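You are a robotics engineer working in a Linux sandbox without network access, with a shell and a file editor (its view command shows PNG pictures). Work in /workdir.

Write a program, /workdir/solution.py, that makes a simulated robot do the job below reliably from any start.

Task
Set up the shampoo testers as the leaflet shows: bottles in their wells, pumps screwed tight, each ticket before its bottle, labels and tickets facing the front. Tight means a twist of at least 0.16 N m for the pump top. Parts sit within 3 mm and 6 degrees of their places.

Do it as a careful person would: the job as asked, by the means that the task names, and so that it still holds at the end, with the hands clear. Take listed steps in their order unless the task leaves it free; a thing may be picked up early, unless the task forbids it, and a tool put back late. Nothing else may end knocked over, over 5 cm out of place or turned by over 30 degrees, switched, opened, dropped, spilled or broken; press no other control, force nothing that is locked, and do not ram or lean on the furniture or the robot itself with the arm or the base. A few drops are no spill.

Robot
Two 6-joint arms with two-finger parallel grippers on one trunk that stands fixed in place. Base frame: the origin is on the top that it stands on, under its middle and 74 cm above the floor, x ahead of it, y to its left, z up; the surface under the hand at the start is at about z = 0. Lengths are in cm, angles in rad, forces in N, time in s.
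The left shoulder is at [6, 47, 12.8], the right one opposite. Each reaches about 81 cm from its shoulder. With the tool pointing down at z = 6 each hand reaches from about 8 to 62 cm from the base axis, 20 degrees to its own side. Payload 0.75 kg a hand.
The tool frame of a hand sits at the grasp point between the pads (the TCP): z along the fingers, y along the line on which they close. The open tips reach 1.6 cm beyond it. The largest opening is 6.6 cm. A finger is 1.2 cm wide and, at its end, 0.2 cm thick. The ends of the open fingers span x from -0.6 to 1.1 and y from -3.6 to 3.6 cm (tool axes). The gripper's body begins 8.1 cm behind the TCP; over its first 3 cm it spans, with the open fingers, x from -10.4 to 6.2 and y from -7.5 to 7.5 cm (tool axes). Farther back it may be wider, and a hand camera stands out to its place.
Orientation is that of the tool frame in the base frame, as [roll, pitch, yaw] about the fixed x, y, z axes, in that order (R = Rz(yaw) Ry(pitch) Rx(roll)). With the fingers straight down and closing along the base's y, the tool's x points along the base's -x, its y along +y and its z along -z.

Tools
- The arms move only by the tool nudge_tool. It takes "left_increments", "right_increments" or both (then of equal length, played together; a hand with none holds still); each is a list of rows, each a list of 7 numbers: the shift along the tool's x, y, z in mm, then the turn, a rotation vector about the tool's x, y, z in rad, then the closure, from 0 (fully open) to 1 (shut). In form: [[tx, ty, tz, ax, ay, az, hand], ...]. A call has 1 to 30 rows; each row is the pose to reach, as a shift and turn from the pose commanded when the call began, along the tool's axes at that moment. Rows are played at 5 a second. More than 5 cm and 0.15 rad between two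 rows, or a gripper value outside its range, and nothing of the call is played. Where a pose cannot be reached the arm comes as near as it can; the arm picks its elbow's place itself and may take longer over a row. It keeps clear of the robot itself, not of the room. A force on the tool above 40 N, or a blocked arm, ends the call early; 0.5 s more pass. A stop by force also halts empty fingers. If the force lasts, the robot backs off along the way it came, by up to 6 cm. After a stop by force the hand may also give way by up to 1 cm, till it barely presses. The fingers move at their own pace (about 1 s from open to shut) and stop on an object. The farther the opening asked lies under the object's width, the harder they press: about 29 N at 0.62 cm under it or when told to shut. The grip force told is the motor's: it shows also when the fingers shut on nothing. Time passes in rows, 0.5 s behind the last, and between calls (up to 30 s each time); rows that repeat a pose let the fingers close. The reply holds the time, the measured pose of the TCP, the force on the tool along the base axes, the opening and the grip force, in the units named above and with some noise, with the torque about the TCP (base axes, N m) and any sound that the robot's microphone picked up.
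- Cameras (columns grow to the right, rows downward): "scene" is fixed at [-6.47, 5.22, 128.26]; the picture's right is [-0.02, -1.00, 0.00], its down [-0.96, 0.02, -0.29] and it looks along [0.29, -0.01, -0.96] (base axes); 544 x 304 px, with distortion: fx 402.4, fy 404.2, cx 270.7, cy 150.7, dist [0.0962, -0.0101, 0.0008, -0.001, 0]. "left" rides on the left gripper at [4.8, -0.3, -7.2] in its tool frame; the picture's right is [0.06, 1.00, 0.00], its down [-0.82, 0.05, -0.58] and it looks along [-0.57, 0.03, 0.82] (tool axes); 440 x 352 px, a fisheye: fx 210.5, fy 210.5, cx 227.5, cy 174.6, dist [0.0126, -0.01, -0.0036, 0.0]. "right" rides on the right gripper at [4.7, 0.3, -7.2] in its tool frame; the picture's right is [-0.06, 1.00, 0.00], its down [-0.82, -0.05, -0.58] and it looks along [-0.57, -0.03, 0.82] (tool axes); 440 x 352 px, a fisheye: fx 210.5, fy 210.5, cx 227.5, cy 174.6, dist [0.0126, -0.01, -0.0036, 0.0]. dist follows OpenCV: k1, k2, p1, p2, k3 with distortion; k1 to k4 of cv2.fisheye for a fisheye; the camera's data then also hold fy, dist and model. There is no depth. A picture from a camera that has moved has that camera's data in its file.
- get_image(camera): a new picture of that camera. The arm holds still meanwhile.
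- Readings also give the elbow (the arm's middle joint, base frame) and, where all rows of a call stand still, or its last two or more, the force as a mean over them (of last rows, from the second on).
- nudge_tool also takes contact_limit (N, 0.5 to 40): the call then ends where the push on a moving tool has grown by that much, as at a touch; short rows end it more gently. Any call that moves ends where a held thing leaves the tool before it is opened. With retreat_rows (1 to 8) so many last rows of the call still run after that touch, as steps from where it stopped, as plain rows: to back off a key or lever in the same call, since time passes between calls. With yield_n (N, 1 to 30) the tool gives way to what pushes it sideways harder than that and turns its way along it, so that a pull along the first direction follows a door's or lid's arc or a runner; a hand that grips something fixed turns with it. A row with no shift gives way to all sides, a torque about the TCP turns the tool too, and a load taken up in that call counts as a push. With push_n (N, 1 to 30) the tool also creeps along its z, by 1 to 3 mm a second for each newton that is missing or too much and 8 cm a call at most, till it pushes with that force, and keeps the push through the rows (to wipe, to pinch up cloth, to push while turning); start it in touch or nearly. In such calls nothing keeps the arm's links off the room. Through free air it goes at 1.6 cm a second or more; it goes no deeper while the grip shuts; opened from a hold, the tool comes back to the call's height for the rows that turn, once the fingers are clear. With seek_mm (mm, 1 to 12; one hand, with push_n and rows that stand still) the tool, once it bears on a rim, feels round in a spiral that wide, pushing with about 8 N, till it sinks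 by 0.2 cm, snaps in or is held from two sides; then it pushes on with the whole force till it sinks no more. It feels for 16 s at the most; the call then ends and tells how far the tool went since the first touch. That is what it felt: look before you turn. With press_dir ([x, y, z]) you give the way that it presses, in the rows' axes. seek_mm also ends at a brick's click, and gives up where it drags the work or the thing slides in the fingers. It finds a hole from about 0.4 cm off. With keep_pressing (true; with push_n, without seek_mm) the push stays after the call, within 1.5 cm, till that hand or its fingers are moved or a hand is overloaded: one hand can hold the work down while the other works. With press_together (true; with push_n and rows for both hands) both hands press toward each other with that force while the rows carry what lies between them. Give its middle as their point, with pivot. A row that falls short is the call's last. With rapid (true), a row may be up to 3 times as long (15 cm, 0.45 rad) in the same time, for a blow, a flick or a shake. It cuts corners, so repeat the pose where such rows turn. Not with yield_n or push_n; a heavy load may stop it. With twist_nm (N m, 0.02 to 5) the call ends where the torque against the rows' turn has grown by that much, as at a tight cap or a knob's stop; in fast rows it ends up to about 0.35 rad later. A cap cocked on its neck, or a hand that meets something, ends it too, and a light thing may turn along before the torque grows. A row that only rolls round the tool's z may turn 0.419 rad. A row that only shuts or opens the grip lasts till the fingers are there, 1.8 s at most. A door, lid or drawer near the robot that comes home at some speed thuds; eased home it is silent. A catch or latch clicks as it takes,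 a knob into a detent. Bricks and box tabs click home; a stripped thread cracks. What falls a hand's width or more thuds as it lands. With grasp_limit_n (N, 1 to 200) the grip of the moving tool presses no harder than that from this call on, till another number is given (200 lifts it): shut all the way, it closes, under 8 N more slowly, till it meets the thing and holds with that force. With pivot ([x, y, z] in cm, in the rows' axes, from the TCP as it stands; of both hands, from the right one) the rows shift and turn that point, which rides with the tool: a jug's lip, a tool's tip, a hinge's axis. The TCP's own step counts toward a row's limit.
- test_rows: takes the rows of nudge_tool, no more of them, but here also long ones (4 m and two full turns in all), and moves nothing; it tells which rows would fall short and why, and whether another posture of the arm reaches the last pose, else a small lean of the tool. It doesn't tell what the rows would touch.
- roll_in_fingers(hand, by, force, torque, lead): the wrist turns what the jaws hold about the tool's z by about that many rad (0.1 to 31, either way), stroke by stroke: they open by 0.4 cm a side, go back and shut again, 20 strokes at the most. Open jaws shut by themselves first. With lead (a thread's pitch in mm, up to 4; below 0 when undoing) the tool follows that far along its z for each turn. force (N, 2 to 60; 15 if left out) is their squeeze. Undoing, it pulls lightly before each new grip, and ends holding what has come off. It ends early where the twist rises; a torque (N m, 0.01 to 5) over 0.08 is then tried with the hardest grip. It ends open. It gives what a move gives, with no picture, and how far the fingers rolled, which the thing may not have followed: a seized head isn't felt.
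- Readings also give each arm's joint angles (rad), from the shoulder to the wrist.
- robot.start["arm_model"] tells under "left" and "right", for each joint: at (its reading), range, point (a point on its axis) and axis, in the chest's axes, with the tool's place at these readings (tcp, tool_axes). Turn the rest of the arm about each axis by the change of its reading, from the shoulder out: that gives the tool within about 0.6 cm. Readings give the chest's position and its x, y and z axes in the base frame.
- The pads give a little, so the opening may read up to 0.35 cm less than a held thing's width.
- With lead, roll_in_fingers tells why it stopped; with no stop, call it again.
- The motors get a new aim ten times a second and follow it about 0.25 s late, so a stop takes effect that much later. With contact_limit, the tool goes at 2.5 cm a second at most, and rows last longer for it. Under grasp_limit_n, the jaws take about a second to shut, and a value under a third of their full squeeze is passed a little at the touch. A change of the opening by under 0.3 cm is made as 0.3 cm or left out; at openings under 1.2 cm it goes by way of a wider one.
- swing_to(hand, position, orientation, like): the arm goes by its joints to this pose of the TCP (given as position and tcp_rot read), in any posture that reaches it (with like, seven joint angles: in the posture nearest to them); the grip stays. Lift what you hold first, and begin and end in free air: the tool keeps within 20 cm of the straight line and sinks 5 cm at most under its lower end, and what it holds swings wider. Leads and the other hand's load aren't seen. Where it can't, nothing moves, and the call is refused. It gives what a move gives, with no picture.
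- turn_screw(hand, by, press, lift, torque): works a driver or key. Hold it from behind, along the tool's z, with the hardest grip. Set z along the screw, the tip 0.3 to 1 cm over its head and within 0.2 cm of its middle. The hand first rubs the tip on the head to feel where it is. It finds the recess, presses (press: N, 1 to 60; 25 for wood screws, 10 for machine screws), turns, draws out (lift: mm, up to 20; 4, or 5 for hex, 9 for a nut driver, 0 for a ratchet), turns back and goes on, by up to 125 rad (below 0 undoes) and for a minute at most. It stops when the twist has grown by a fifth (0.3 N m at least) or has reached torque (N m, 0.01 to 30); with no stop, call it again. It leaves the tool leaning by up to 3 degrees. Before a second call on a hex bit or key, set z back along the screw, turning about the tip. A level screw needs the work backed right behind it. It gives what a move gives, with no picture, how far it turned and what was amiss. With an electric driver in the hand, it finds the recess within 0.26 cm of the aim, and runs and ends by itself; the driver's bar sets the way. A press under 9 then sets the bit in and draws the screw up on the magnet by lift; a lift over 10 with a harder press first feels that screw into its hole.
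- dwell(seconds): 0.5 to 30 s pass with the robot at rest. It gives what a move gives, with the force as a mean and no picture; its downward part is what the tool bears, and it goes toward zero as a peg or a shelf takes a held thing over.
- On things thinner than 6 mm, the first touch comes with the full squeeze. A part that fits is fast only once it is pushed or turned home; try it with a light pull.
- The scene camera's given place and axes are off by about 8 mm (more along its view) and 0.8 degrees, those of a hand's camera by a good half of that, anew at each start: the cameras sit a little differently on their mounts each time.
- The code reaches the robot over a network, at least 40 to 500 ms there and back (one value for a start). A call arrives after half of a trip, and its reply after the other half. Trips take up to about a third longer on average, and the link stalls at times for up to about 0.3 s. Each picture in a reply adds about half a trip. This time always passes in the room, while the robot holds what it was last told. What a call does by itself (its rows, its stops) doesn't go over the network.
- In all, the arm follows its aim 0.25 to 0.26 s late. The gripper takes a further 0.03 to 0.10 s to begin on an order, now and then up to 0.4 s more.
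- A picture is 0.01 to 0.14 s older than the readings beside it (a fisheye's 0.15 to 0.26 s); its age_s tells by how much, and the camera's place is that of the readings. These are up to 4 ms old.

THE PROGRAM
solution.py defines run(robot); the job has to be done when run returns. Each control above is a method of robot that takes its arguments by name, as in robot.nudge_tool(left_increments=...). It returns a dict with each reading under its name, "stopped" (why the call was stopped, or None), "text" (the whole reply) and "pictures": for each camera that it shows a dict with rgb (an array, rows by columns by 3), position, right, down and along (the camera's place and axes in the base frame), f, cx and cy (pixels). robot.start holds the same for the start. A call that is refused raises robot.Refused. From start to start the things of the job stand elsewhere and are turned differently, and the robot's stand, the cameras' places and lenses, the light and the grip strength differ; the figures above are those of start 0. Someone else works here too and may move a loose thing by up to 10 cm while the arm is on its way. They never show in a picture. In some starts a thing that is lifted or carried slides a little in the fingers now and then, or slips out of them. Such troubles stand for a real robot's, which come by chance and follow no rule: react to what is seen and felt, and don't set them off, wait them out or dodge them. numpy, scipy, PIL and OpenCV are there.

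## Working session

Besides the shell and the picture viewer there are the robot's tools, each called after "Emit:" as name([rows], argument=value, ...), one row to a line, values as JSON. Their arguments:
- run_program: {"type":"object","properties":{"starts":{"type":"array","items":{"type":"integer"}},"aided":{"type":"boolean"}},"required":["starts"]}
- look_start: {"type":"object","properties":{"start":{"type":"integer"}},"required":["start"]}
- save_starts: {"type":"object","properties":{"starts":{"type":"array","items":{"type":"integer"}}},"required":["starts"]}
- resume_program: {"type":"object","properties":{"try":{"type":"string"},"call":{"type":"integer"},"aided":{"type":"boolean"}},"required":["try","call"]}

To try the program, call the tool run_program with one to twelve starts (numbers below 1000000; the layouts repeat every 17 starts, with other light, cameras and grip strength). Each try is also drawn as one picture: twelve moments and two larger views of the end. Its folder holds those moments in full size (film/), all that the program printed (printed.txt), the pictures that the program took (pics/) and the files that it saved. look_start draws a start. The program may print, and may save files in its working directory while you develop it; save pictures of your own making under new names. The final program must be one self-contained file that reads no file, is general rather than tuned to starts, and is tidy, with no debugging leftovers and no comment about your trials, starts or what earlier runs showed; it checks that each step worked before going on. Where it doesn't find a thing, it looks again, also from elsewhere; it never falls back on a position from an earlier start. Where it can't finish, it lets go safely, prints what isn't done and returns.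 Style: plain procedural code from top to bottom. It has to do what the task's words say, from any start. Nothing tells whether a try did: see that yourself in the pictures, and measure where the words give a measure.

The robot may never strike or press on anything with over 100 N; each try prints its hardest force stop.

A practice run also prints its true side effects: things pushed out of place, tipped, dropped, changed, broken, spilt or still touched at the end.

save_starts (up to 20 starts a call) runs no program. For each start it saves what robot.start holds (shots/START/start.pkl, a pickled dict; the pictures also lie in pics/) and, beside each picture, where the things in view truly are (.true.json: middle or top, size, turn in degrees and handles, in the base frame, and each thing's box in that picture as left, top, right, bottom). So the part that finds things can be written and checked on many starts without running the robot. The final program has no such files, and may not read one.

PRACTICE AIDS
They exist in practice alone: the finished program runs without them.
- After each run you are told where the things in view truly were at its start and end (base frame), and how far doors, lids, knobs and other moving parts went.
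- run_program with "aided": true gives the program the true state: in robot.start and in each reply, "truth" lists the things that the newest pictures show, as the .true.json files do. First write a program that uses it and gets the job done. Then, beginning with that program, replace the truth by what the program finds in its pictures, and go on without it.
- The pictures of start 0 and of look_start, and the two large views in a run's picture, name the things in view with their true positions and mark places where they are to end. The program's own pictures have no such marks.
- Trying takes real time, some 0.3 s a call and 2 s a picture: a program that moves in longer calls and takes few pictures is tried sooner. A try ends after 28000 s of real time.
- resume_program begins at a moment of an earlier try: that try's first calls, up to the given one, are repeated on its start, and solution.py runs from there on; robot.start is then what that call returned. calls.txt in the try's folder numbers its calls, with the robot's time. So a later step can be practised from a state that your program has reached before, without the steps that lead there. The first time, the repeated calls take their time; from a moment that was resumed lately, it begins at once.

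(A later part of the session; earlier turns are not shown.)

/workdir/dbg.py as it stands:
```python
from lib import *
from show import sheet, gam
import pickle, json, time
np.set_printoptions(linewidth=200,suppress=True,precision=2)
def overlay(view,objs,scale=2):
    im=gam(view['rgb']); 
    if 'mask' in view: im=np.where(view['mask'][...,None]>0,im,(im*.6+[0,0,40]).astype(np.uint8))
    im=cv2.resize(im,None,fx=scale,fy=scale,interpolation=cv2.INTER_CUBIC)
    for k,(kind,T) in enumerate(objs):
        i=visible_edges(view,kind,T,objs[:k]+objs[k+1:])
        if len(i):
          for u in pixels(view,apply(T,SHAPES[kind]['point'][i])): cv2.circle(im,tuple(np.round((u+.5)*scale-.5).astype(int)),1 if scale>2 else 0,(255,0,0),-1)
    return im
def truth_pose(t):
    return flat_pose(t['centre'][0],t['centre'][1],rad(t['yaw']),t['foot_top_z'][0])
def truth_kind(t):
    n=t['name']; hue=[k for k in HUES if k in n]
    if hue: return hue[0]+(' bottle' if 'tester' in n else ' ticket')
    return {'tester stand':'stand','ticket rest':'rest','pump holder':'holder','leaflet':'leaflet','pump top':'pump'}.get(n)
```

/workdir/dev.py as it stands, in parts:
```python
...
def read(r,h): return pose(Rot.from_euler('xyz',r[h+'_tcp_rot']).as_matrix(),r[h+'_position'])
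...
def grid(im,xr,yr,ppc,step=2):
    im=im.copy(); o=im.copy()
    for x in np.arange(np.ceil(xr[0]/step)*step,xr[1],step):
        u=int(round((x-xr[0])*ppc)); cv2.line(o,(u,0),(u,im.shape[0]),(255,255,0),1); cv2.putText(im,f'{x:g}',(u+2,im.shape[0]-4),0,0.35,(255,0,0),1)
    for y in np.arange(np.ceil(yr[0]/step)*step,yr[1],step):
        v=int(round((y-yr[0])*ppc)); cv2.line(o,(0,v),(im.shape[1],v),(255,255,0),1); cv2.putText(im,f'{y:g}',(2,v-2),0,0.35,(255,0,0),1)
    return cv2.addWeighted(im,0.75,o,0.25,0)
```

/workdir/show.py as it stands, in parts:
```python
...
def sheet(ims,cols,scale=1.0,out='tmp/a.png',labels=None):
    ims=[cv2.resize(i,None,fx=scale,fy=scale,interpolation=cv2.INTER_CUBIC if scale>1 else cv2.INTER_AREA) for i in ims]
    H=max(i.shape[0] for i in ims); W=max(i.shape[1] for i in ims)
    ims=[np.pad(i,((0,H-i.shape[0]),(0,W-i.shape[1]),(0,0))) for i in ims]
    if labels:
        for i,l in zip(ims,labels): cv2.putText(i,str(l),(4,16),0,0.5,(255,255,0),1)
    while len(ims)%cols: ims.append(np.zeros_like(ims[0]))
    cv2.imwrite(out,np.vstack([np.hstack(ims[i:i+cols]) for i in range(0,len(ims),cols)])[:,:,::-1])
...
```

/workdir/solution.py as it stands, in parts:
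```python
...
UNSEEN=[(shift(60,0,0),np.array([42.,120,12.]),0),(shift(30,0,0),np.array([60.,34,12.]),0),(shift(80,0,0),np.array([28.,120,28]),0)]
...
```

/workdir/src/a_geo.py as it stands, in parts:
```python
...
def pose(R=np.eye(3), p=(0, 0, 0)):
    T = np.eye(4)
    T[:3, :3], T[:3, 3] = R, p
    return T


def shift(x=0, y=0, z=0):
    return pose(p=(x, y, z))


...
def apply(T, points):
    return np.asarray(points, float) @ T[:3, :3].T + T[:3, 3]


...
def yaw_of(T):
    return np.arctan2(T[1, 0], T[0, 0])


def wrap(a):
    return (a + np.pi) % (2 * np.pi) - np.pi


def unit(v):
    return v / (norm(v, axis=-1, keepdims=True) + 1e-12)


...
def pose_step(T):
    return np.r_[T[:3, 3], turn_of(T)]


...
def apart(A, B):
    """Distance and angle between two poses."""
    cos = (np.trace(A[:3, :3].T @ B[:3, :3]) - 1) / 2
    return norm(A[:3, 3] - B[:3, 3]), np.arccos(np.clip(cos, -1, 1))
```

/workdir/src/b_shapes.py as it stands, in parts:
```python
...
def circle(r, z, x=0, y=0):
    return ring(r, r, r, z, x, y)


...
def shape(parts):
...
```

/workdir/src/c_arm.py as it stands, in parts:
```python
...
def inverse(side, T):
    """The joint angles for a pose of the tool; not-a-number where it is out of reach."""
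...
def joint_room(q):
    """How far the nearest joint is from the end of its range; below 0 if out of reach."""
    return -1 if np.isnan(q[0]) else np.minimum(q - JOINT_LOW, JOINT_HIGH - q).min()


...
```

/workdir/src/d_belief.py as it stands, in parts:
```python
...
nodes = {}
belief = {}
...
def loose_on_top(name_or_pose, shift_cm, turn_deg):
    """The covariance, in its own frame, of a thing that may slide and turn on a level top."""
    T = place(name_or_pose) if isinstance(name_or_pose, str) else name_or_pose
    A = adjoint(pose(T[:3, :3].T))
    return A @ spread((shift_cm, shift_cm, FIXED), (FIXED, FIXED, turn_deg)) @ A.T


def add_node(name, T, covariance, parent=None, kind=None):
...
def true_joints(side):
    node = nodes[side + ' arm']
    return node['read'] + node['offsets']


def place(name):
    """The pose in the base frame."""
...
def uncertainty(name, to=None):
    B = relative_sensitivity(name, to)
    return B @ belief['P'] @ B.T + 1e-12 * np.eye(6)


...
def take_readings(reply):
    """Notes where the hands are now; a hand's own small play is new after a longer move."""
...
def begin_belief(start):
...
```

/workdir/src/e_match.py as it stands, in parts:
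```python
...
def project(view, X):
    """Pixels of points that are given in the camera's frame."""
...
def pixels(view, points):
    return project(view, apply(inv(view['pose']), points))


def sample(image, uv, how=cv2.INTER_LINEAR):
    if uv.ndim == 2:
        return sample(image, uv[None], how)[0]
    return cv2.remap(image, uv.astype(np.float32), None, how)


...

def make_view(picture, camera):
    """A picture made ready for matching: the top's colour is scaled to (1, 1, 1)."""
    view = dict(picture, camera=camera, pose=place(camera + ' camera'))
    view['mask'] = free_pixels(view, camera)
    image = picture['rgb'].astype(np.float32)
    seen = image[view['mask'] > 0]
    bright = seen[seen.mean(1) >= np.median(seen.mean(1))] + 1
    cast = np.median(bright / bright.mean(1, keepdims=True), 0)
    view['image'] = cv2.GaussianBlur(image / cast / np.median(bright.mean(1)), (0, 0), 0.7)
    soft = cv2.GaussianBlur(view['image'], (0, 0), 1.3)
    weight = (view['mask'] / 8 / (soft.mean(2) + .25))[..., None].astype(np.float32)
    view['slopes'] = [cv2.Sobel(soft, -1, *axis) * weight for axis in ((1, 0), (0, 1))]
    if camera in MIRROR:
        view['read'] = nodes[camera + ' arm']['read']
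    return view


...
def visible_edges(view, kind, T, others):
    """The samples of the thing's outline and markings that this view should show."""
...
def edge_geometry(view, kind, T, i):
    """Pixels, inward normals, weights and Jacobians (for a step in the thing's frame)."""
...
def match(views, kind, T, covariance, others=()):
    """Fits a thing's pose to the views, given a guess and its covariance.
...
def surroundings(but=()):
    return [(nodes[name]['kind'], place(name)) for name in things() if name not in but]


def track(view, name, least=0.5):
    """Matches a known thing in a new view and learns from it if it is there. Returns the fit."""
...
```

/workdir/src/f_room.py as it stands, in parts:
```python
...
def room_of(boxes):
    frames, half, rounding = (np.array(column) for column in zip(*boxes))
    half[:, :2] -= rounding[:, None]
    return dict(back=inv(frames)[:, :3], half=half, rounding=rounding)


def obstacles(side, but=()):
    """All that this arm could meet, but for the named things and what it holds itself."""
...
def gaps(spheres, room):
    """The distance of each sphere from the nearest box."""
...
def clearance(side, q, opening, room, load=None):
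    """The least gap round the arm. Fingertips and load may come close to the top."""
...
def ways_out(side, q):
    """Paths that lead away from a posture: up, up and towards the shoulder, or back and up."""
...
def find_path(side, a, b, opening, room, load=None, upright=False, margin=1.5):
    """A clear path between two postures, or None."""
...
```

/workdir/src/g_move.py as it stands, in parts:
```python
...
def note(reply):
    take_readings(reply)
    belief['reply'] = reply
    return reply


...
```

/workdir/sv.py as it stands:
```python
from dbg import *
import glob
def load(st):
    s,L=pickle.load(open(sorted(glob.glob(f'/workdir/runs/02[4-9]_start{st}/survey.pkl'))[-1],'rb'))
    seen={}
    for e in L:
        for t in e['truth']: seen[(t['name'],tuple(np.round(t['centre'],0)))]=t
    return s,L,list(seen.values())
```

View /workdir/tmp/a.png

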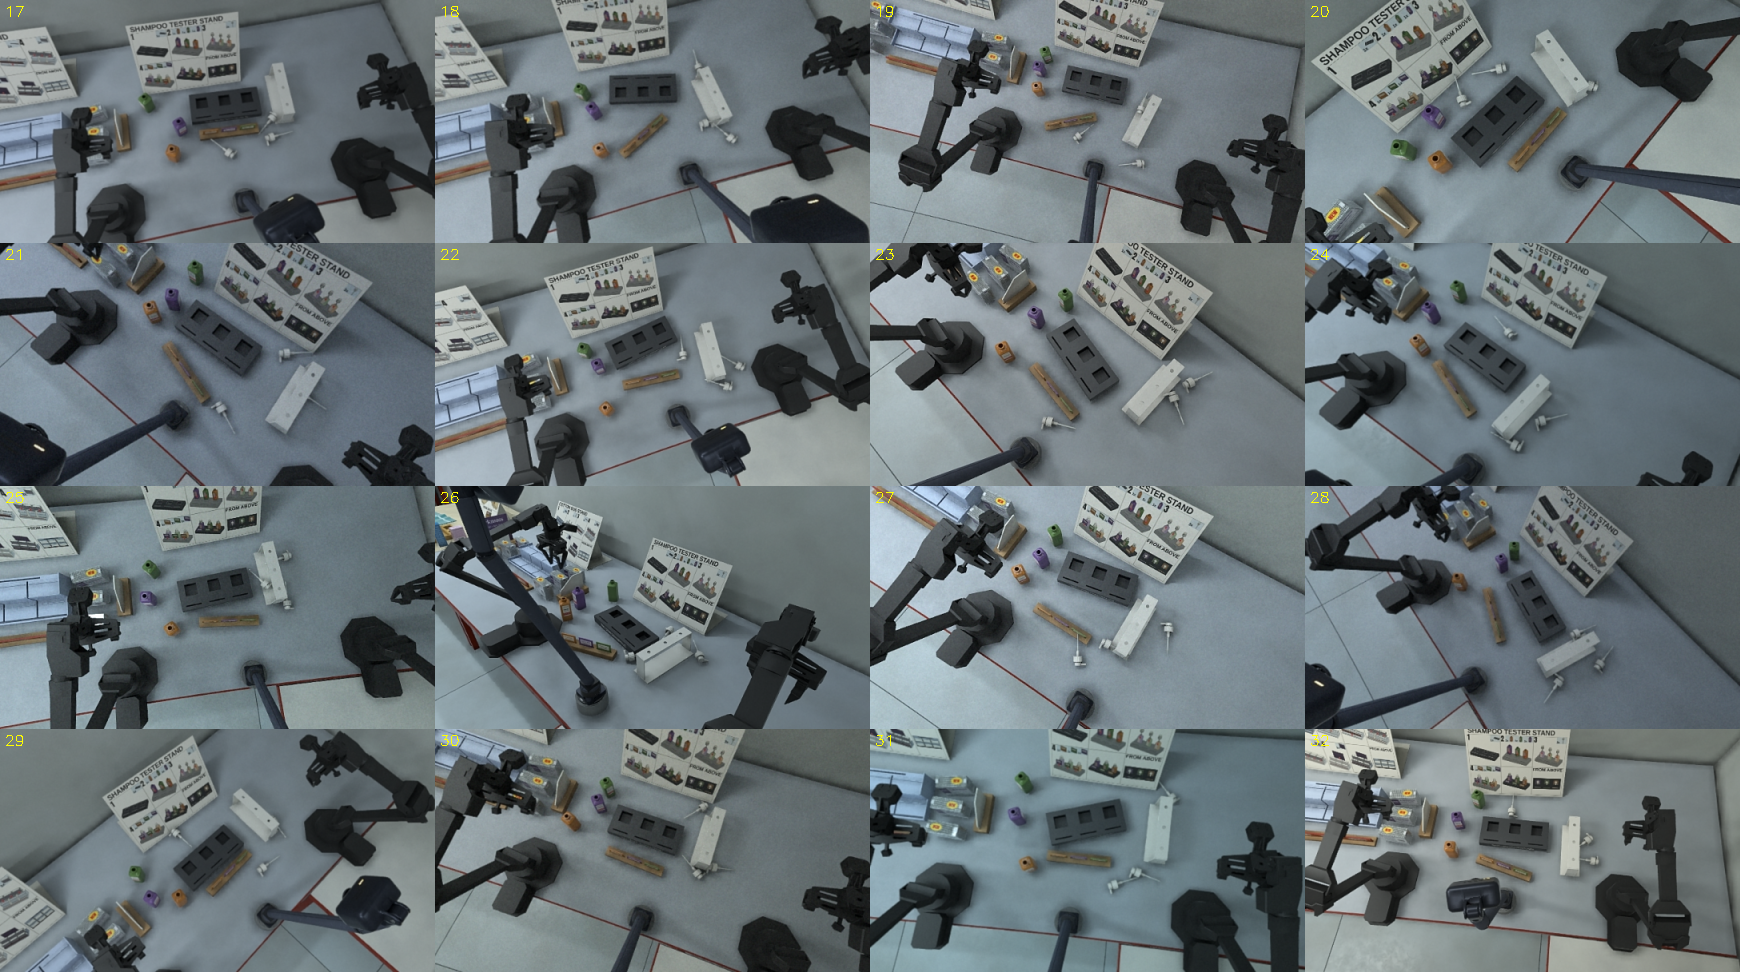

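Emit:
save_starts(starts=[33])

```text
shots/33: start.pkl, pics/000_scene.true.json, pics/000_right.true.json, pics/000_left.true.json
```

```bash
cd /workdir; python3 - <<'E'
from sv import *
for st in (17,21,26,31):
    s,L,tr=load(st); begin_belief(s); out=[]
    G=np.stack(np.meshgrid(np.arange(8,56,1.),np.arange(-35,40,1.),[0.],indexing='ij'),-1).reshape(-1,3)
    for e in L:
        take_readings(e['r']); v=make_view(e['pic'],e['h']); uv=pixels(v,G); m=sample(v['mask'],uv,cv2.INTER_NEAREST)>0
        c=np.median(sample(v['rgb'].astype(np.float32),uv)[m],0); out.append(f"{e['h'][0]}{c.mean():.0f}/{c[0]/c[1]:.2f}/{c[2]/c[1]:.2f}")
    print(st,' '.join(out))
from solution import *
s=pickle.load(open('shots/33/start.pkl','rb')); begin_belief(s); belief['clutter']=UNSEEN
for side in MIRROR:
    q=true_joints(side); room=obstacles(side); print(side,q,place(side)[:3,3],joint_room(q),clearance(side,q,6.6,room),[len(p) for p in ways_out(side,q)],find_path(side,q,inverse(side,PARKED[side]),6.6,room) is not None)
E
```

```text
17 s116/0.92/1.06 l115/0.95/1.05 l111/0.92/1.06 l99/0.95/1.04 l94/0.94/1.04 l86/0.93/1.07 l106/0.92/1.05 r116/0.93/1.04 r101/0.95/1.03 r67/1.01/1.01 r101/0.94/1.03 r72/0.93/1.04 r95/0.93/1.04
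21 s110/0.90/1.11 l122/0.95/1.11 l114/0.91/1.08 l106/0.92/1.07 l117/0.90/1.06 l112/0.90/1.06 l118/0.91/1.08 r148/0.90/1.09 r123/0.90/1.10 r128/0.90/1.09 r121/0.90/1.10 r133/0.90/1.10 r132/0.91/1.10
26 s121/0.89/1.07 l70/1.06/0.98 l111/0.88/1.03 l118/0.88/1.04 l115/0.88/1.04 l120/0.88/1.04 l126/0.88/1.04 r141/0.92/1.03 r139/0.93/1.03 r127/0.92/1.03 r136/0.92/1.04 r147/0.92/1.04 r124/0.92/1.03
31 s125/0.84/1.06 l116/0.92/1.02 l110/0.92/1.00 l111/0.92/1.00 l107/0.93/1.01 l104/0.92/1.01 l109/0.92/1.00 r121/0.95/1.00 r116/0.96/0.99 r105/0.97/1.00 r127/0.95/1.00 r138/0.94/1.00 r130/0.95/1.00
left [ 0.49 -0.23  1.71 -0.    1.67  0.49] [31.31 33.55 25.9 ] 0.4277758559413214 4.626637102698327 [1, 5, 9] True
right [ 1.13  0.85  0.24 -0.    2.07  1.11] [28.72  0.55 22.09] -0.13851392514937866 -9 [1] False
```

```bash
cd /workdir; python3 - <<'E'
import re
p='src/e_match.py'; s=open(p).read()
old=s[s.index("    seen = image[view['mask'] > 0]"):s.index("    soft = cv2.GaussianBlur")]
new='''    uv = pixels(view, TOP_SAMPLES)
    seen = sample(image, uv)[sample(view['mask'], uv, cv2.INTER_NEAREST) > 0]
    if len(seen) < 100:
        seen = image[view['mask'] > 0]
    bright = seen[seen.mean(1) >= np.percentile(seen.mean(1), 30)] + 1
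    cast = np.median(bright / bright.mean(1, keepdims=True), 0)
    view['image'] = cv2.GaussianBlur(image / cast / np.median(bright.mean(1)), (0, 0), 0.7)
'''
s=s.replace(old,new)
s=s.replace('''def make_view(picture, camera):''','''TOP_SAMPLES = np.array([[x, y, 0] for x in range(4, 54) for y in range(-42, 42)])


def make_view(picture, camera):''')
open(p,'w').write(s)
E
cat > src/i_find.py <<'E'


# ---------------------------------------------------------------- finding things on the top
# The views vote on the colour at each point of a level grid. Where the votes form a thing's
# cross-section, its shape is matched to the pictures.

CELL = 0.5
GRID = np.stack(np.meshgrid(np.arange(-4, 70, CELL), np.arange(-48, 66, CELL), indexing='ij'), -1)


def ramp(value, low, high):
    return np.clip((value - low) / (high - low), 0, 1).astype(np.float32)


def likeness(view, colour):
    """For each pixel, how much it looks like this colour (0 to 1)."""
    if colour not in view:
        light = view['image'].mean(2)
        tint = view['image'] / (light[..., None] + .08)
        tint -= tint.mean(2, keepdims=True)
        if colour == 'dark':
            view[colour] = ramp(light, .75, .55) * ramp(norm(tint, axis=2), .3, .15)
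        elif colour == 'white':
            view[colour] = (ramp(tint[..., 0] - tint[..., 2], .03, .1) * ramp(light, .5, .8)
                            * ramp(norm(tint, axis=2), .3, .2))
        else:
            along = tint @ unit(HUES[colour])
            view[colour] = ramp(along, .1, .25) * ramp(along / (norm(tint, axis=2) + 1e-6), .75, .9)
    return view[colour]


def votes(views, colour, points):
    """The mean likeness at these points, with more weight on the nearer views."""
    total, weights = 0, .05
    for view in views:
        uv = pixels(view, points)
        weight = (sample(view.get('unknown', view['mask']), uv, cv2.INTER_NEAREST)
                  * view['f'] / 6 / np.maximum(norm(points - view['pose'][:3, 3], axis=-1), 25))
        total, weights = total + weight * sample(likeness(view, colour), uv), weights + weight
    return (total / weights).astype(np.float32)


def proposals(views, kind, colour, poses, heights, count, allowed=True):
    """The likeliest places of a thing, tried in each of the poses given at the origin."""
    reach = CELL * np.ceil(norm(SHAPES[kind]['point'], axis=1).max() / CELL + 4)
    offsets = np.arange(-reach, reach + CELL / 2, CELL)
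    patch = np.stack(np.meshgrid(offsets, offsets, indexing='ij'), -1).reshape(-1, 2)
    layers = [votes(views, colour, np.dstack([GRID, np.full(GRID.shape[:2], z)])) for z in heights]
    scores = []
    for T in poses:
        room = room_of([(T @ local, half, r) for local, half, r in SHAPES[kind]['boxes']])
        gap = np.array([gaps(np.c_[patch, np.tile([z, 0], (len(patch), 1))], room) for z in heights])
        inside, round_it = ramp(gap, .3, -.1), (gap > .6) & (gap < 1.9)
        kernels = inside / inside.sum() - round_it / round_it.sum()
        scores.append(sum(cv2.filter2D(layer, -1, kernel.reshape(len(offsets), -1),
                                       borderType=cv2.BORDER_CONSTANT)
                          for layer, kernel in zip(layers, kernels)) * allowed)
    scores, found = np.array(scores), []
    similar = np.array([[apart(A, B)[1] < .6 for A in poses] for B in poses])
    for _ in range(count):
        k, i, j = np.unravel_index(scores.argmax(), scores.shape)
        if scores[k, i, j] < .08:
            break
        found.append((scores[k, i, j], shift(*GRID[i, j]) @ poses[k]))
        scores[similar[k], max(i - 5, 0):i + 6, max(j - 5, 0):j + 7] = 0
        scores[:, max(i - 2, 0):i + 3, max(j - 2, 0):j + 3] = 0
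    return found


def turned(T, step_deg, span_deg=360):
    return [pose(rz(yaw)) @ T for yaw in rad(np.arange(0, span_deg, step_deg))]
E
cat > t12.py <<'E'
from sv import *
def views_of(L):
    V=[]
    for e in L:
        take_readings(e['r']); v=make_view(e['pic'],e['h']); v['reply']=e['r']; V.append(v)
    return V
def err(T,t): d=pose_step(inv(truth_pose(t))@T); return f"({d[0]:.1f},{d[1]:.1f},{np.degrees(wrap(yaw_of(T)-rad(t['yaw']))):.0f})"
if __name__=='__main__':
  ims=[]
  for st in range(17,33):
    s,L,tr=load(st); begin_belief(s); V=views_of(L); t0=time.time()
    t=[t for t in tr if t['name']=='tester stand'][0]
    P=proposals(V,'stand','dark',turned(np.eye(4),5,180),[3.3],3,(GRID[...,0]>15))
    print(st,[(round(float(sc),2),err(T,t)) for sc,T in P],round(time.time()-t0,1))
    ims.append(cv2.cvtColor((255*votes(V,'dark',np.dstack([GRID,np.full(GRID.shape[:2],3.3)]))).astype(np.uint8)[::-1,::-1],cv2.COLOR_GRAY2RGB))
  sheet(ims,6,1)
E
python3 t12.py
```

```text
17 [(0.44, '(-0.2,0.9,-177)'), (0.41, '(2.8,0.5,-177)'), (0.4, '(-3.7,0.7,-177)')] 0.2
18 [(0.56, '(-1.1,-0.2,-2)'), (0.48, '(2.4,0.2,-2)'), (0.46, '(-4.1,-0.3,-2)')] 0.2
19 [(0.69, '(-2.3,-0.2,178)'), (0.62, '(0.7,-0.3,178)'), (0.61, '(3.7,-0.4,178)')] 0.2
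20 [(0.57, '(0.8,1.3,-178)'), (0.5, '(3.8,1.4,-178)'), (0.48, '(-2.7,1.2,-178)')] 0.2
21 [(0.72, '(1.3,0.0,177)'), (0.67, '(4.3,-0.1,177)'), (0.66, '(-2.2,-0.3,177)')] 0.2
22 [(0.64, '(2.8,-0.8,177)'), (0.57, '(-1.1,-0.2,172)'), (0.56, '(5.9,-0.7,177)')] 0.2
23 [(0.59, '(0.5,0.8,-179)'), (0.53, '(3.6,0.4,176)'), (0.46, '(-3.1,0.6,176)')] 0.2
24 [(0.73, '(0.2,-0.3,178)'), (0.64, '(3.2,-0.1,-177)'), (0.57, '(-3.3,-0.5,-177)')] 0.2
25 [(0.59, '(-0.1,0.2,-180)'), (0.55, '(2.9,0.4,-180)'), (0.49, '(-3.6,0.5,175)')] 0.2
26 [(0.65, '(-1.1,0.2,177)'), (0.58, '(1.8,0.5,-178)'), (0.52, '(4.9,0.4,177)')] 0.2
27 [(0.61, '(0.6,-0.5,178)'), (0.51, '(3.6,-0.7,178)'), (0.48, '(-3.0,-0.8,-177)')] 0.2
28 [(0.53, '(-1.8,-0.2,178)'), (0.45, '(-5.3,-0.1,178)'), (0.44, '(5.1,0.8,-172)')] 0.2
29 [(0.53, '(0.2,0.3,-179)'), (0.44, '(-3.3,0.2,-179)'), (0.44, '(0.7,-2.7,-169)')] 0.2
30 [(0.67, '(-0.6,-0.1,-180)'), (0.62, '(2.4,-0.1,-180)'), (0.6, '(-4.1,-0.1,-180)')] 0.2
31 [(0.57, '(1.2,-0.6,-178)'), (0.5, '(-2.5,-0.5,-178)'), (0.49, '(4.3,-0.6,-178)')] 0.2
32 [(0.54, '(0.0,0.5,-175)'), (0.49, '(3.0,0.5,-180)'), (0.44, '(-3.5,0.5,-180)')] 0.2
```

View /workdir/tmp/a.png

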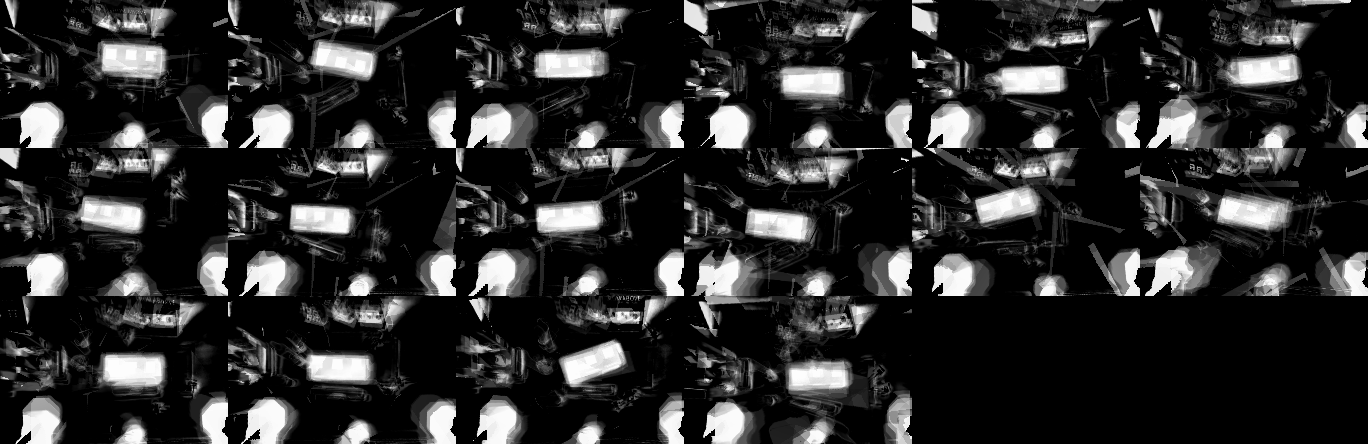

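```bash
cd /workdir; python3 - <<'E'
p='src/e_match.py'; s=open(p).read()
s=s.replace('''    if camera in MIRROR:
        view['read'] = nodes[camera + ' arm']['read']
''','')
s=s.replace("view = dict(picture, camera=camera, pose=place(camera + ' camera'))","view = dict(picture, camera=camera, pose=place(camera + ' camera'), reply=belief['reply'])")
open(p,'w').write(s)
p='src/d_belief.py'; s=open(p).read()
s=s.replace('''    for side in MIRROR:
        arm, hand, P = nodes''','''    belief['reply'] = reply
    for side in MIRROR:
        arm, hand, P = nodes''')
open(p,'w').write(s)
E
cat >> src/i_find.py <<'E'


def learn_from(views, name):
    """Tracks a thing through earlier views, the fullest first, to refine it and the cameras."""
    now, kind, fits = belief['reply'], nodes[name]['kind'], []
    for view in sorted(views, key=lambda v: -shown(v, kind, place(name))):
        take_readings(view['reply'])
        fits.append(track(view, name, .6))
    for view in views:
        take_readings(view['reply'])
        view['pose'] = place(view['camera'] + ' camera')
    take_readings(now)
    return fits


def shown(view, kind, T, others=()):
    """How much of a thing's edges a view should show."""
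    i = visible_edges(view, kind, T, others)
    return edge_geometry(view, kind, T, i)[2].sum() if len(i) else 0


def find_stand(views):
    for _, T in proposals(views, 'stand', 'dark', turned(np.eye(4), 5, 180), [3.3], 1,
                          GRID[..., 0] > 14):
        best = sorted(views, key=lambda view: -shown(view, 'stand', T))[:4]
        ways = []
        for X in (T, T @ pose(rz(np.pi))):
            add_node('stand', X, loose_on_top(X, 2, 4), None, 'stand')
            fits = [match([view], 'stand', X, uncertainty('stand', view['camera'] + ' camera'))
                    for view in best]
            ways.append(np.mean([fit['quality'] for fit in fits]))
        X = T @ pose(rz(np.pi * np.argmax(ways)))
        add_node('stand', X, loose_on_top(X, 2, 4), None, 'stand')
        return ways, learn_from(views, 'stand')
E
cat > t13.py <<'E'
from t12 import *
import sys
for st in eval(sys.argv[1]):
    s,L,tr=load(st); begin_belief(s); V=views_of(L); t0=time.time()
    t=[t for t in tr if t['name']=='tester stand'][0]
    ways,fits=find_stand(V)
    print(st,np.array(ways),err(place('stand'),t),' '.join(f"{f['quality']*100:.0f}/{f['amount']:.0f}" for f in fits),round(time.time()-t0,1),flush=True)
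    pickle.dump((nodes,belief,V,tr),open(f'tmp/cal{st}.pkl','wb'))
E
export OMP_NUM_THREADS=1 OPENBLAS_NUM_THREADS=1; python3 t13.py "range(17,25)" > tmp/o1 & python3 t13.py "range(25,33)" > tmp/o2; wait; cat tmp/o1 tmp/o2
```

```text
17 [0.54 0.94] (0.2,-0.1,-0) 88/247 97/241 98/222 89/190 92/178 99/172 84/145 98/134 78/130 95/90 80/111 44/24 0/0 1.1
18 [0.9  0.44] (-0.1,0.2,-1) 93/238 95/218 90/217 81/188 95/212 90/166 98/169 93/113 97/129 83/100 97/46 96/32 0/0 0.9
19 [0.48 0.98] (0.2,0.9,-0) 98/249 99/245 98/232 98/224 94/196 99/161 89/215 96/139 97/121 86/115 98/92 88/49 88/3 1.0
20 [0.42 0.94] (-0.2,-0.2,-0) 95/287 98/287 87/201 97/197 96/188 99/166 96/216 94/179 95/148 88/84 82/63 94/38 73/23 0.9
21 [0.47 0.93] (0.1,0.2,-0) 82/295 94/274 96/211 96/202 98/207 76/182 83/203 88/161 95/118 85/93 77/61 98/48 51/28 0.9
22 [0.51 0.92] (-0.3,0.1,1) 97/269 89/279 89/218 93/226 88/173 89/199 95/170 94/130 82/115 85/106 96/81 86/77 54/32 0.9
23 [0.44 0.96] (0.1,-0.2,0) 90/265 98/231 98/253 93/203 98/207 92/173 94/170 96/153 95/118 96/93 88/46 95/32 56/7 0.9
24 [0.55 0.96] (0.0,0.2,-0) 93/276 95/267 99/243 96/219 93/213 98/176 95/150 94/149 94/118 78/52 70/33 33/23 69/9 1.0
25 [0.46 0.96] (-0.2,-0.0,-0) 99/262 95/271 96/237 93/220 93/232 90/196 90/155 97/139 98/100 83/99 87/53 93/65 0/4 1.1
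26 [0.47 0.94] (0.1,0.5,1) 96/261 88/244 98/252 87/247 96/235 87/187 92/140 98/104 89/114 89/94 74/63 64/44 0/0 0.9
27 [0.44 0.93] (-0.3,0.5,1) 90/288 98/260 98/237 86/218 97/166 96/154 93/145 98/118 80/122 53/32 35/51 69/10 0.9
28 [0.45 0.95] (0.1,0.4,0) 99/252 88/231 97/225 96/215 99/203 99/171 89/179 96/133 99/144 77/142 52/92 59/49 0/0 0.9
29 [0.44 0.87] (0.3,-0.1,-0) 98/299 91/270 85/210 75/197 83/148 91/146 79/146 96/142 96/134 57/81 84/58 86/57 85/74 0.9
30 [0.45 0.95] (0.1,0.2,-0) 94/269 97/260 98/241 90/223 97/207 88/190 95/162 94/138 79/107 94/104 94/55 59/43 53/40 0.9
31 [0.43 0.95] (-0.1,-0.4,-1) 92/255 99/255 91/243 98/178 80/153 87/149 96/148 93/162 97/148 98/107 88/39 93/31 90/20 0.9
32 [0.42 0.88] (-0.1,-0.0,-1) 89/328 88/274 79/231 96/177 91/176 94/165 95/153 97/130 84/182 71/77 98/28 74/50 98/8 1.0
```

```bash
cd /workdir; cat > t14.py <<'E'
from t12 import *
import sys
def restore(st,tag='cal'):
    a,b,V,tr=pickle.load(open(f'tmp/{tag}{st}.pkl','rb')); nodes.clear(); nodes.update(a); belief.clear(); belief.update(b); return V,tr
def rel_err(T,t,tr):
    S=[x for x in tr if x['name']=='tester stand'][0]
    return err(truth_pose(S)@inv(place('stand'))@T,t)
if __name__=='__main__':
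  for st in eval(sys.argv[1]):
    V,tr=restore(st); t0=time.time(); out=[]
    for kind,colour,heights,step,span in [('rest','almond',[1,2],5,180),('holder','white',[.3,9.6],5,180),('fig body','fig',[2,5,8],15,90),('olive body','olive',[2,5,8],15,90),('almond body','almond',[2,5,8],15,90)]:
        t=[t for t in tr if truth_kind(t)==kind.replace('body','bottle')][0]
        P=proposals(V,kind,colour,turned(np.eye(4),step,span),heights,3)
        F=[match(V,kind,T,loose_on_top(T,.8,5 if span>90 else 12),surroundings()) for sc,T in P]
        f=max(F,key=lambda f:f['quality'])
        out.append(f"{kind[:4]} {P[0][0]:.2f} q"+','.join(f"{f['quality']*100:.0f}" for f in F)+rel_err(f['T'],t,tr))
    print(st,' | '.join(out),round(time.time()-t0,1),flush=True)
E
export OMP_NUM_THREADS=1 OPENBLAS_NUM_THREADS=1; python3 t14.py "range(17,25)" > tmp/o1 & python3 t14.py "range(25,33)" > tmp/o2; wait; cat tmp/o1 tmp/o2
```

```text
17 rest 0.79 q58,58,58(0.0,-0.0,-180) | hold 0.70 q85,86,54(-0.1,0.1,-180) | fig  0.53 q63,64,64(-0.1,-0.3,179) | oliv 0.63 q70,69,70(0.1,-0.4,179) | almo 0.65 q65,65,64(-0.1,0.3,-86) 4.8
18 rest 0.76 q62,62,62(0.0,-0.1,-180) | hold 0.61 q74,74,46(0.1,0.1,-179) | fig  0.56 q66,66,65(0.2,0.1,-91) | oliv 0.59 q73,72,74(-0.1,-0.2,89) | almo 0.61 q70,18,70(-0.2,0.0,-2) 4.6
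19 rest 0.74 q65,65,65(-0.0,-0.1,-180) | hold 0.64 q73,72,48(-0.0,-0.0,-180) | fig  0.61 q75,75,75(-0.1,-0.1,91) | oliv 0.50 q73,74,74(-0.1,0.0,89) | almo 0.63 q85,85,17(-0.1,0.1,-0) 4.1
20 rest 0.75 q66,66,66(0.0,-0.2,180) | hold 0.65 q77,48,47(0.1,-0.1,179) | fig  0.47 q72,73,74(-0.0,0.0,92) | oliv 0.64 q74,74,74(-0.1,-0.0,-179) | almo 0.65 q87,87,14(0.1,0.0,89) 4.1
21 rest 0.73 q70,71,71(0.0,-0.2,-179) | hold 0.76 q83,83,54(0.1,0.1,-179) | fig  0.55 q67,66,65(-0.1,0.2,-1) | oliv 0.62 q69,68,69(-0.1,-0.1,-180) | almo 0.55 q81,20,81(-0.3,-0.0,93) 4.1
22 rest 0.78 q61,62,61(0.1,-0.0,-180) | hold 0.70 q57,56,57(0.1,0.1,-180) | fig  0.53 q60,60,59(-0.1,-0.1,90) | oliv 0.64 q73,73,73(0.0,-0.2,-180) | almo 0.54 q79,18,78(-0.2,0.1,0) 4.4
23 rest 0.79 q69,68,70(-0.2,-0.0,-180) | hold 0.56 q74,75,45(0.0,-0.2,180) | fig  0.60 q69,69,68(-0.0,0.2,88) | oliv 0.58 q74,71,74(-0.1,0.2,178) | almo 0.55 q86,19,19(-0.0,0.3,1) 4.7
24 rest 0.74 q57,57,57(0.0,-0.1,180) | hold 0.68 q72,72,46(0.0,0.1,-180) | fig  0.50 q75,75,75(-0.2,-0.2,179) | oliv 0.47 q72,65,71(-0.3,-0.0,88) | almo 0.62 q84,85,84(-0.2,-0.0,90) 4.3
25 rest 0.78 q72,72,72(0.0,-0.0,-180) | hold 0.63 q67,67,36(-0.0,0.1,180) | fig  0.60 q79,79,79(-0.0,-0.2,-180) | oliv 0.61 q82,82,82(0.0,-0.2,178) | almo 0.57 q87,54,19(0.1,0.1,-91) 4.7
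26 rest 0.66 q71,70,71(-0.2,0.0,180) | hold 0.66 q70,71,70(-0.0,-0.2,180) | fig  0.50 q70,70,69(-0.2,0.1,-179) | oliv 0.61 q81,81,81(-0.2,0.0,180) | almo 0.53 q86,85,28(-0.1,0.1,90) 4.4
27 rest 0.75 q67,66,67(-0.1,-0.0,180) | hold 0.62 q60,60,41(0.1,-0.1,180) | fig  0.51 q69,70,68(-0.1,0.1,179) | oliv 0.55 q73,73,73(-0.0,0.2,90) | almo 0.57 q74,74,74(-0.1,0.2,-1) 4.1
28 rest 0.77 q71,71,57(-0.0,-0.1,-180) | hold 0.64 q63,63,63(0.0,-0.0,-180) | fig  0.61 q65,65,65(-0.0,0.0,90) | oliv 0.59 q68,66,67(-0.1,-0.0,178) | almo 0.58 q70,25,88(-0.2,-0.1,91) 4.1
29 rest 0.80 q70,69,70(0.0,-0.1,-179) | hold 0.69 q69,70,45(-0.0,-0.1,-180) | fig  0.60 q78,78,78(-0.3,-0.1,90) | oliv 0.56 q71,70,71(-0.1,-0.2,-180) | almo 0.59 q85,85,85(-0.1,0.1,88) 4.6
30 rest 0.77 q74,74,74(0.1,-0.1,180) | hold 0.60 q77,77,76(-0.0,0.1,-180) | fig  0.55 q73,72,73(-0.2,-0.0,90) | oliv 0.58 q73,74,72(-0.2,0.0,89) | almo 0.55 q81,19,17(-0.0,0.2,1) 4.4
31 rest 0.81 q73,73,73(0.1,-0.0,-180) | hold 0.67 q78,51,52(0.1,0.3,-180) | fig  0.59 q74,74,74(-0.2,0.3,0) | oliv 0.52 q77,78,77(-0.0,-0.3,91) | almo 0.71 q85,85,85(-0.1,-0.2,90) 4.7
32 rest 0.74 q56,56,56(-0.0,-0.1,179) | hold 0.69 q69,69,67(0.1,0.0,-180) | fig  0.51 q63,62,62(-0.2,0.1,89) | oliv 0.50 q69,68,67(-0.1,0.0,178) | almo 0.55 q82,81,16(-0.0,0.1,1) 4.7
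```

```bash
cd /workdir; cat > t15.py <<'E'
from t14 import *
def known(V,tr):
    S=[x for x in tr if x['name']=='tester stand'][0]; A=place('stand')@inv(truth_pose(S))
    for t in tr:
        k=truth_kind(t)
        if k and k not in('pump','stand'): add_node(k,A@truth_pose(t),loose_on_top(truth_pose(t),.2,1),None,k)
    return A
def unknown(view,grow=1):
    m=view['mask'].copy()
    for kind,T in surroundings():
        for local,half,_ in SHAPES[kind]['boxes']:
            g=np.stack(np.meshgrid(*[np.linspace(-h,h,2+int(h)) for h in half]),-1).reshape(-1,3)
            X=apply(inv(view['pose'])@T@local,g)
            X=X[X[:,2]>.2*norm(X,axis=1)]
            if len(X)>2: cv2.fillConvexPoly(m,cv2.convexHull(project(view,X).astype(np.int32)),0)
    return cv2.erode(m,np.ones((3,3),np.uint8))
if __name__=='__main__':
  ims=[]
  for st in eval(sys.argv[1]):
    V,tr=restore(st); A=known(V,tr); G=np.dstack([GRID,np.full(GRID.shape[:2],1.5)])
    for v in V: v['unknown']=unknown(v)
    im=cv2.cvtColor((255*votes(V,'white',G)).astype(np.uint8),cv2.COLOR_GRAY2RGB); im=cv2.resize(im,None,fx=2,fy=2)
    for t in tr:
        if t['name']=='pump top':
            c=apply(A,t['centre']); cv2.circle(im,(int((c[1]+48)*4),int((c[0]+4)*4)),2,(255,0,0),-1)
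    ims.append(im[::-1,::-1][:,100:].copy())
  sheet(ims,4,1,labels=list(eval(sys.argv[1])))
E
python3 t15.py "range(17,33)"
```

```text
(no output)
```

View /workdir/tmp/a.png

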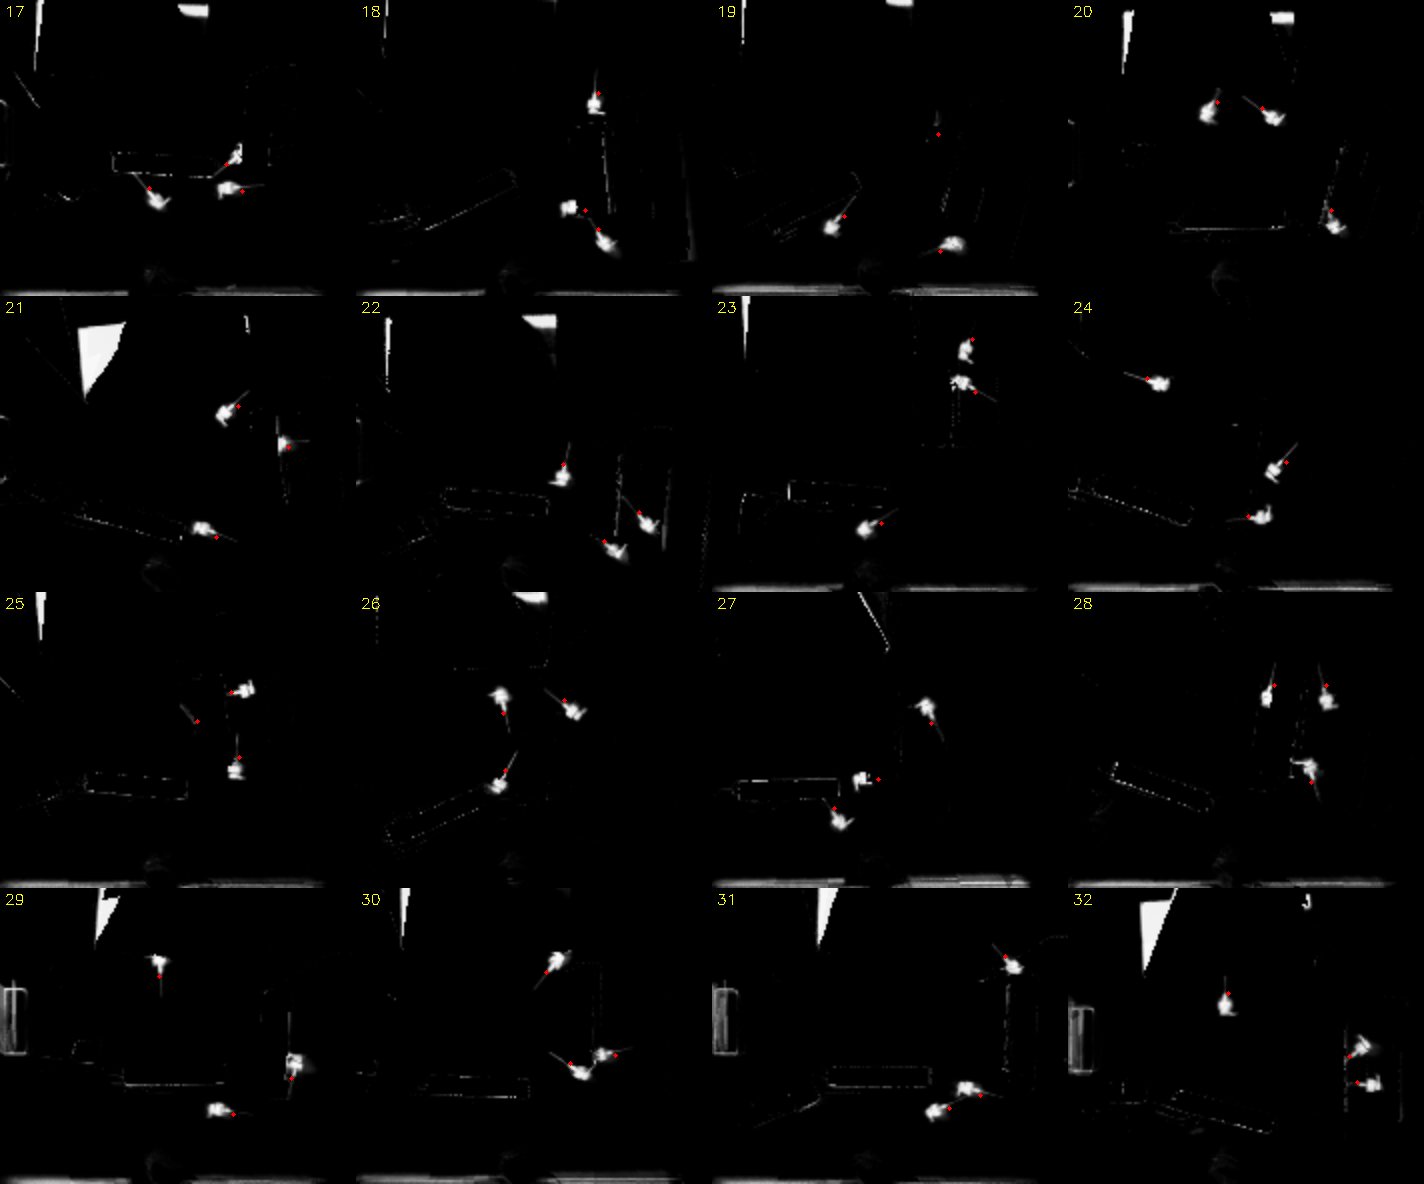

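```bash
cd /workdir; cat > t16.py <<'E'
from t15 import *
ims=[]
for st,c in [(19,(35.6,-15.4)),(25,(37.7,-8.6)),(21,(32.3,-31.1)),(17,(29.2,-15.6)),(29,(22.6,-31.6))]:
    V,tr=restore(st); A=known(V,tr); p=apply(A,[*c,1.5]); row=[]
    for v in sorted(V,key=lambda v:norm(v['pose'][:3,3]-p)/v['f']):
        uv=pixels(v,p[None]); 
        if sample(v['mask'],uv,cv2.INTER_NEAREST)[0]:
            row.append(cv2.resize(cv2.getRectSubPix(gam(v['rgb'],.8),(100,100),tuple(map(float,uv[0]))),None,fx=2.4,fy=2.4,interpolation=cv2.INTER_CUBIC))
    ims+=(row+[np.zeros((240,240,3),np.uint8)]*6)[:6]
sheet(ims,6,1)
E
python3 t16.py
```

```text
(no output)
```

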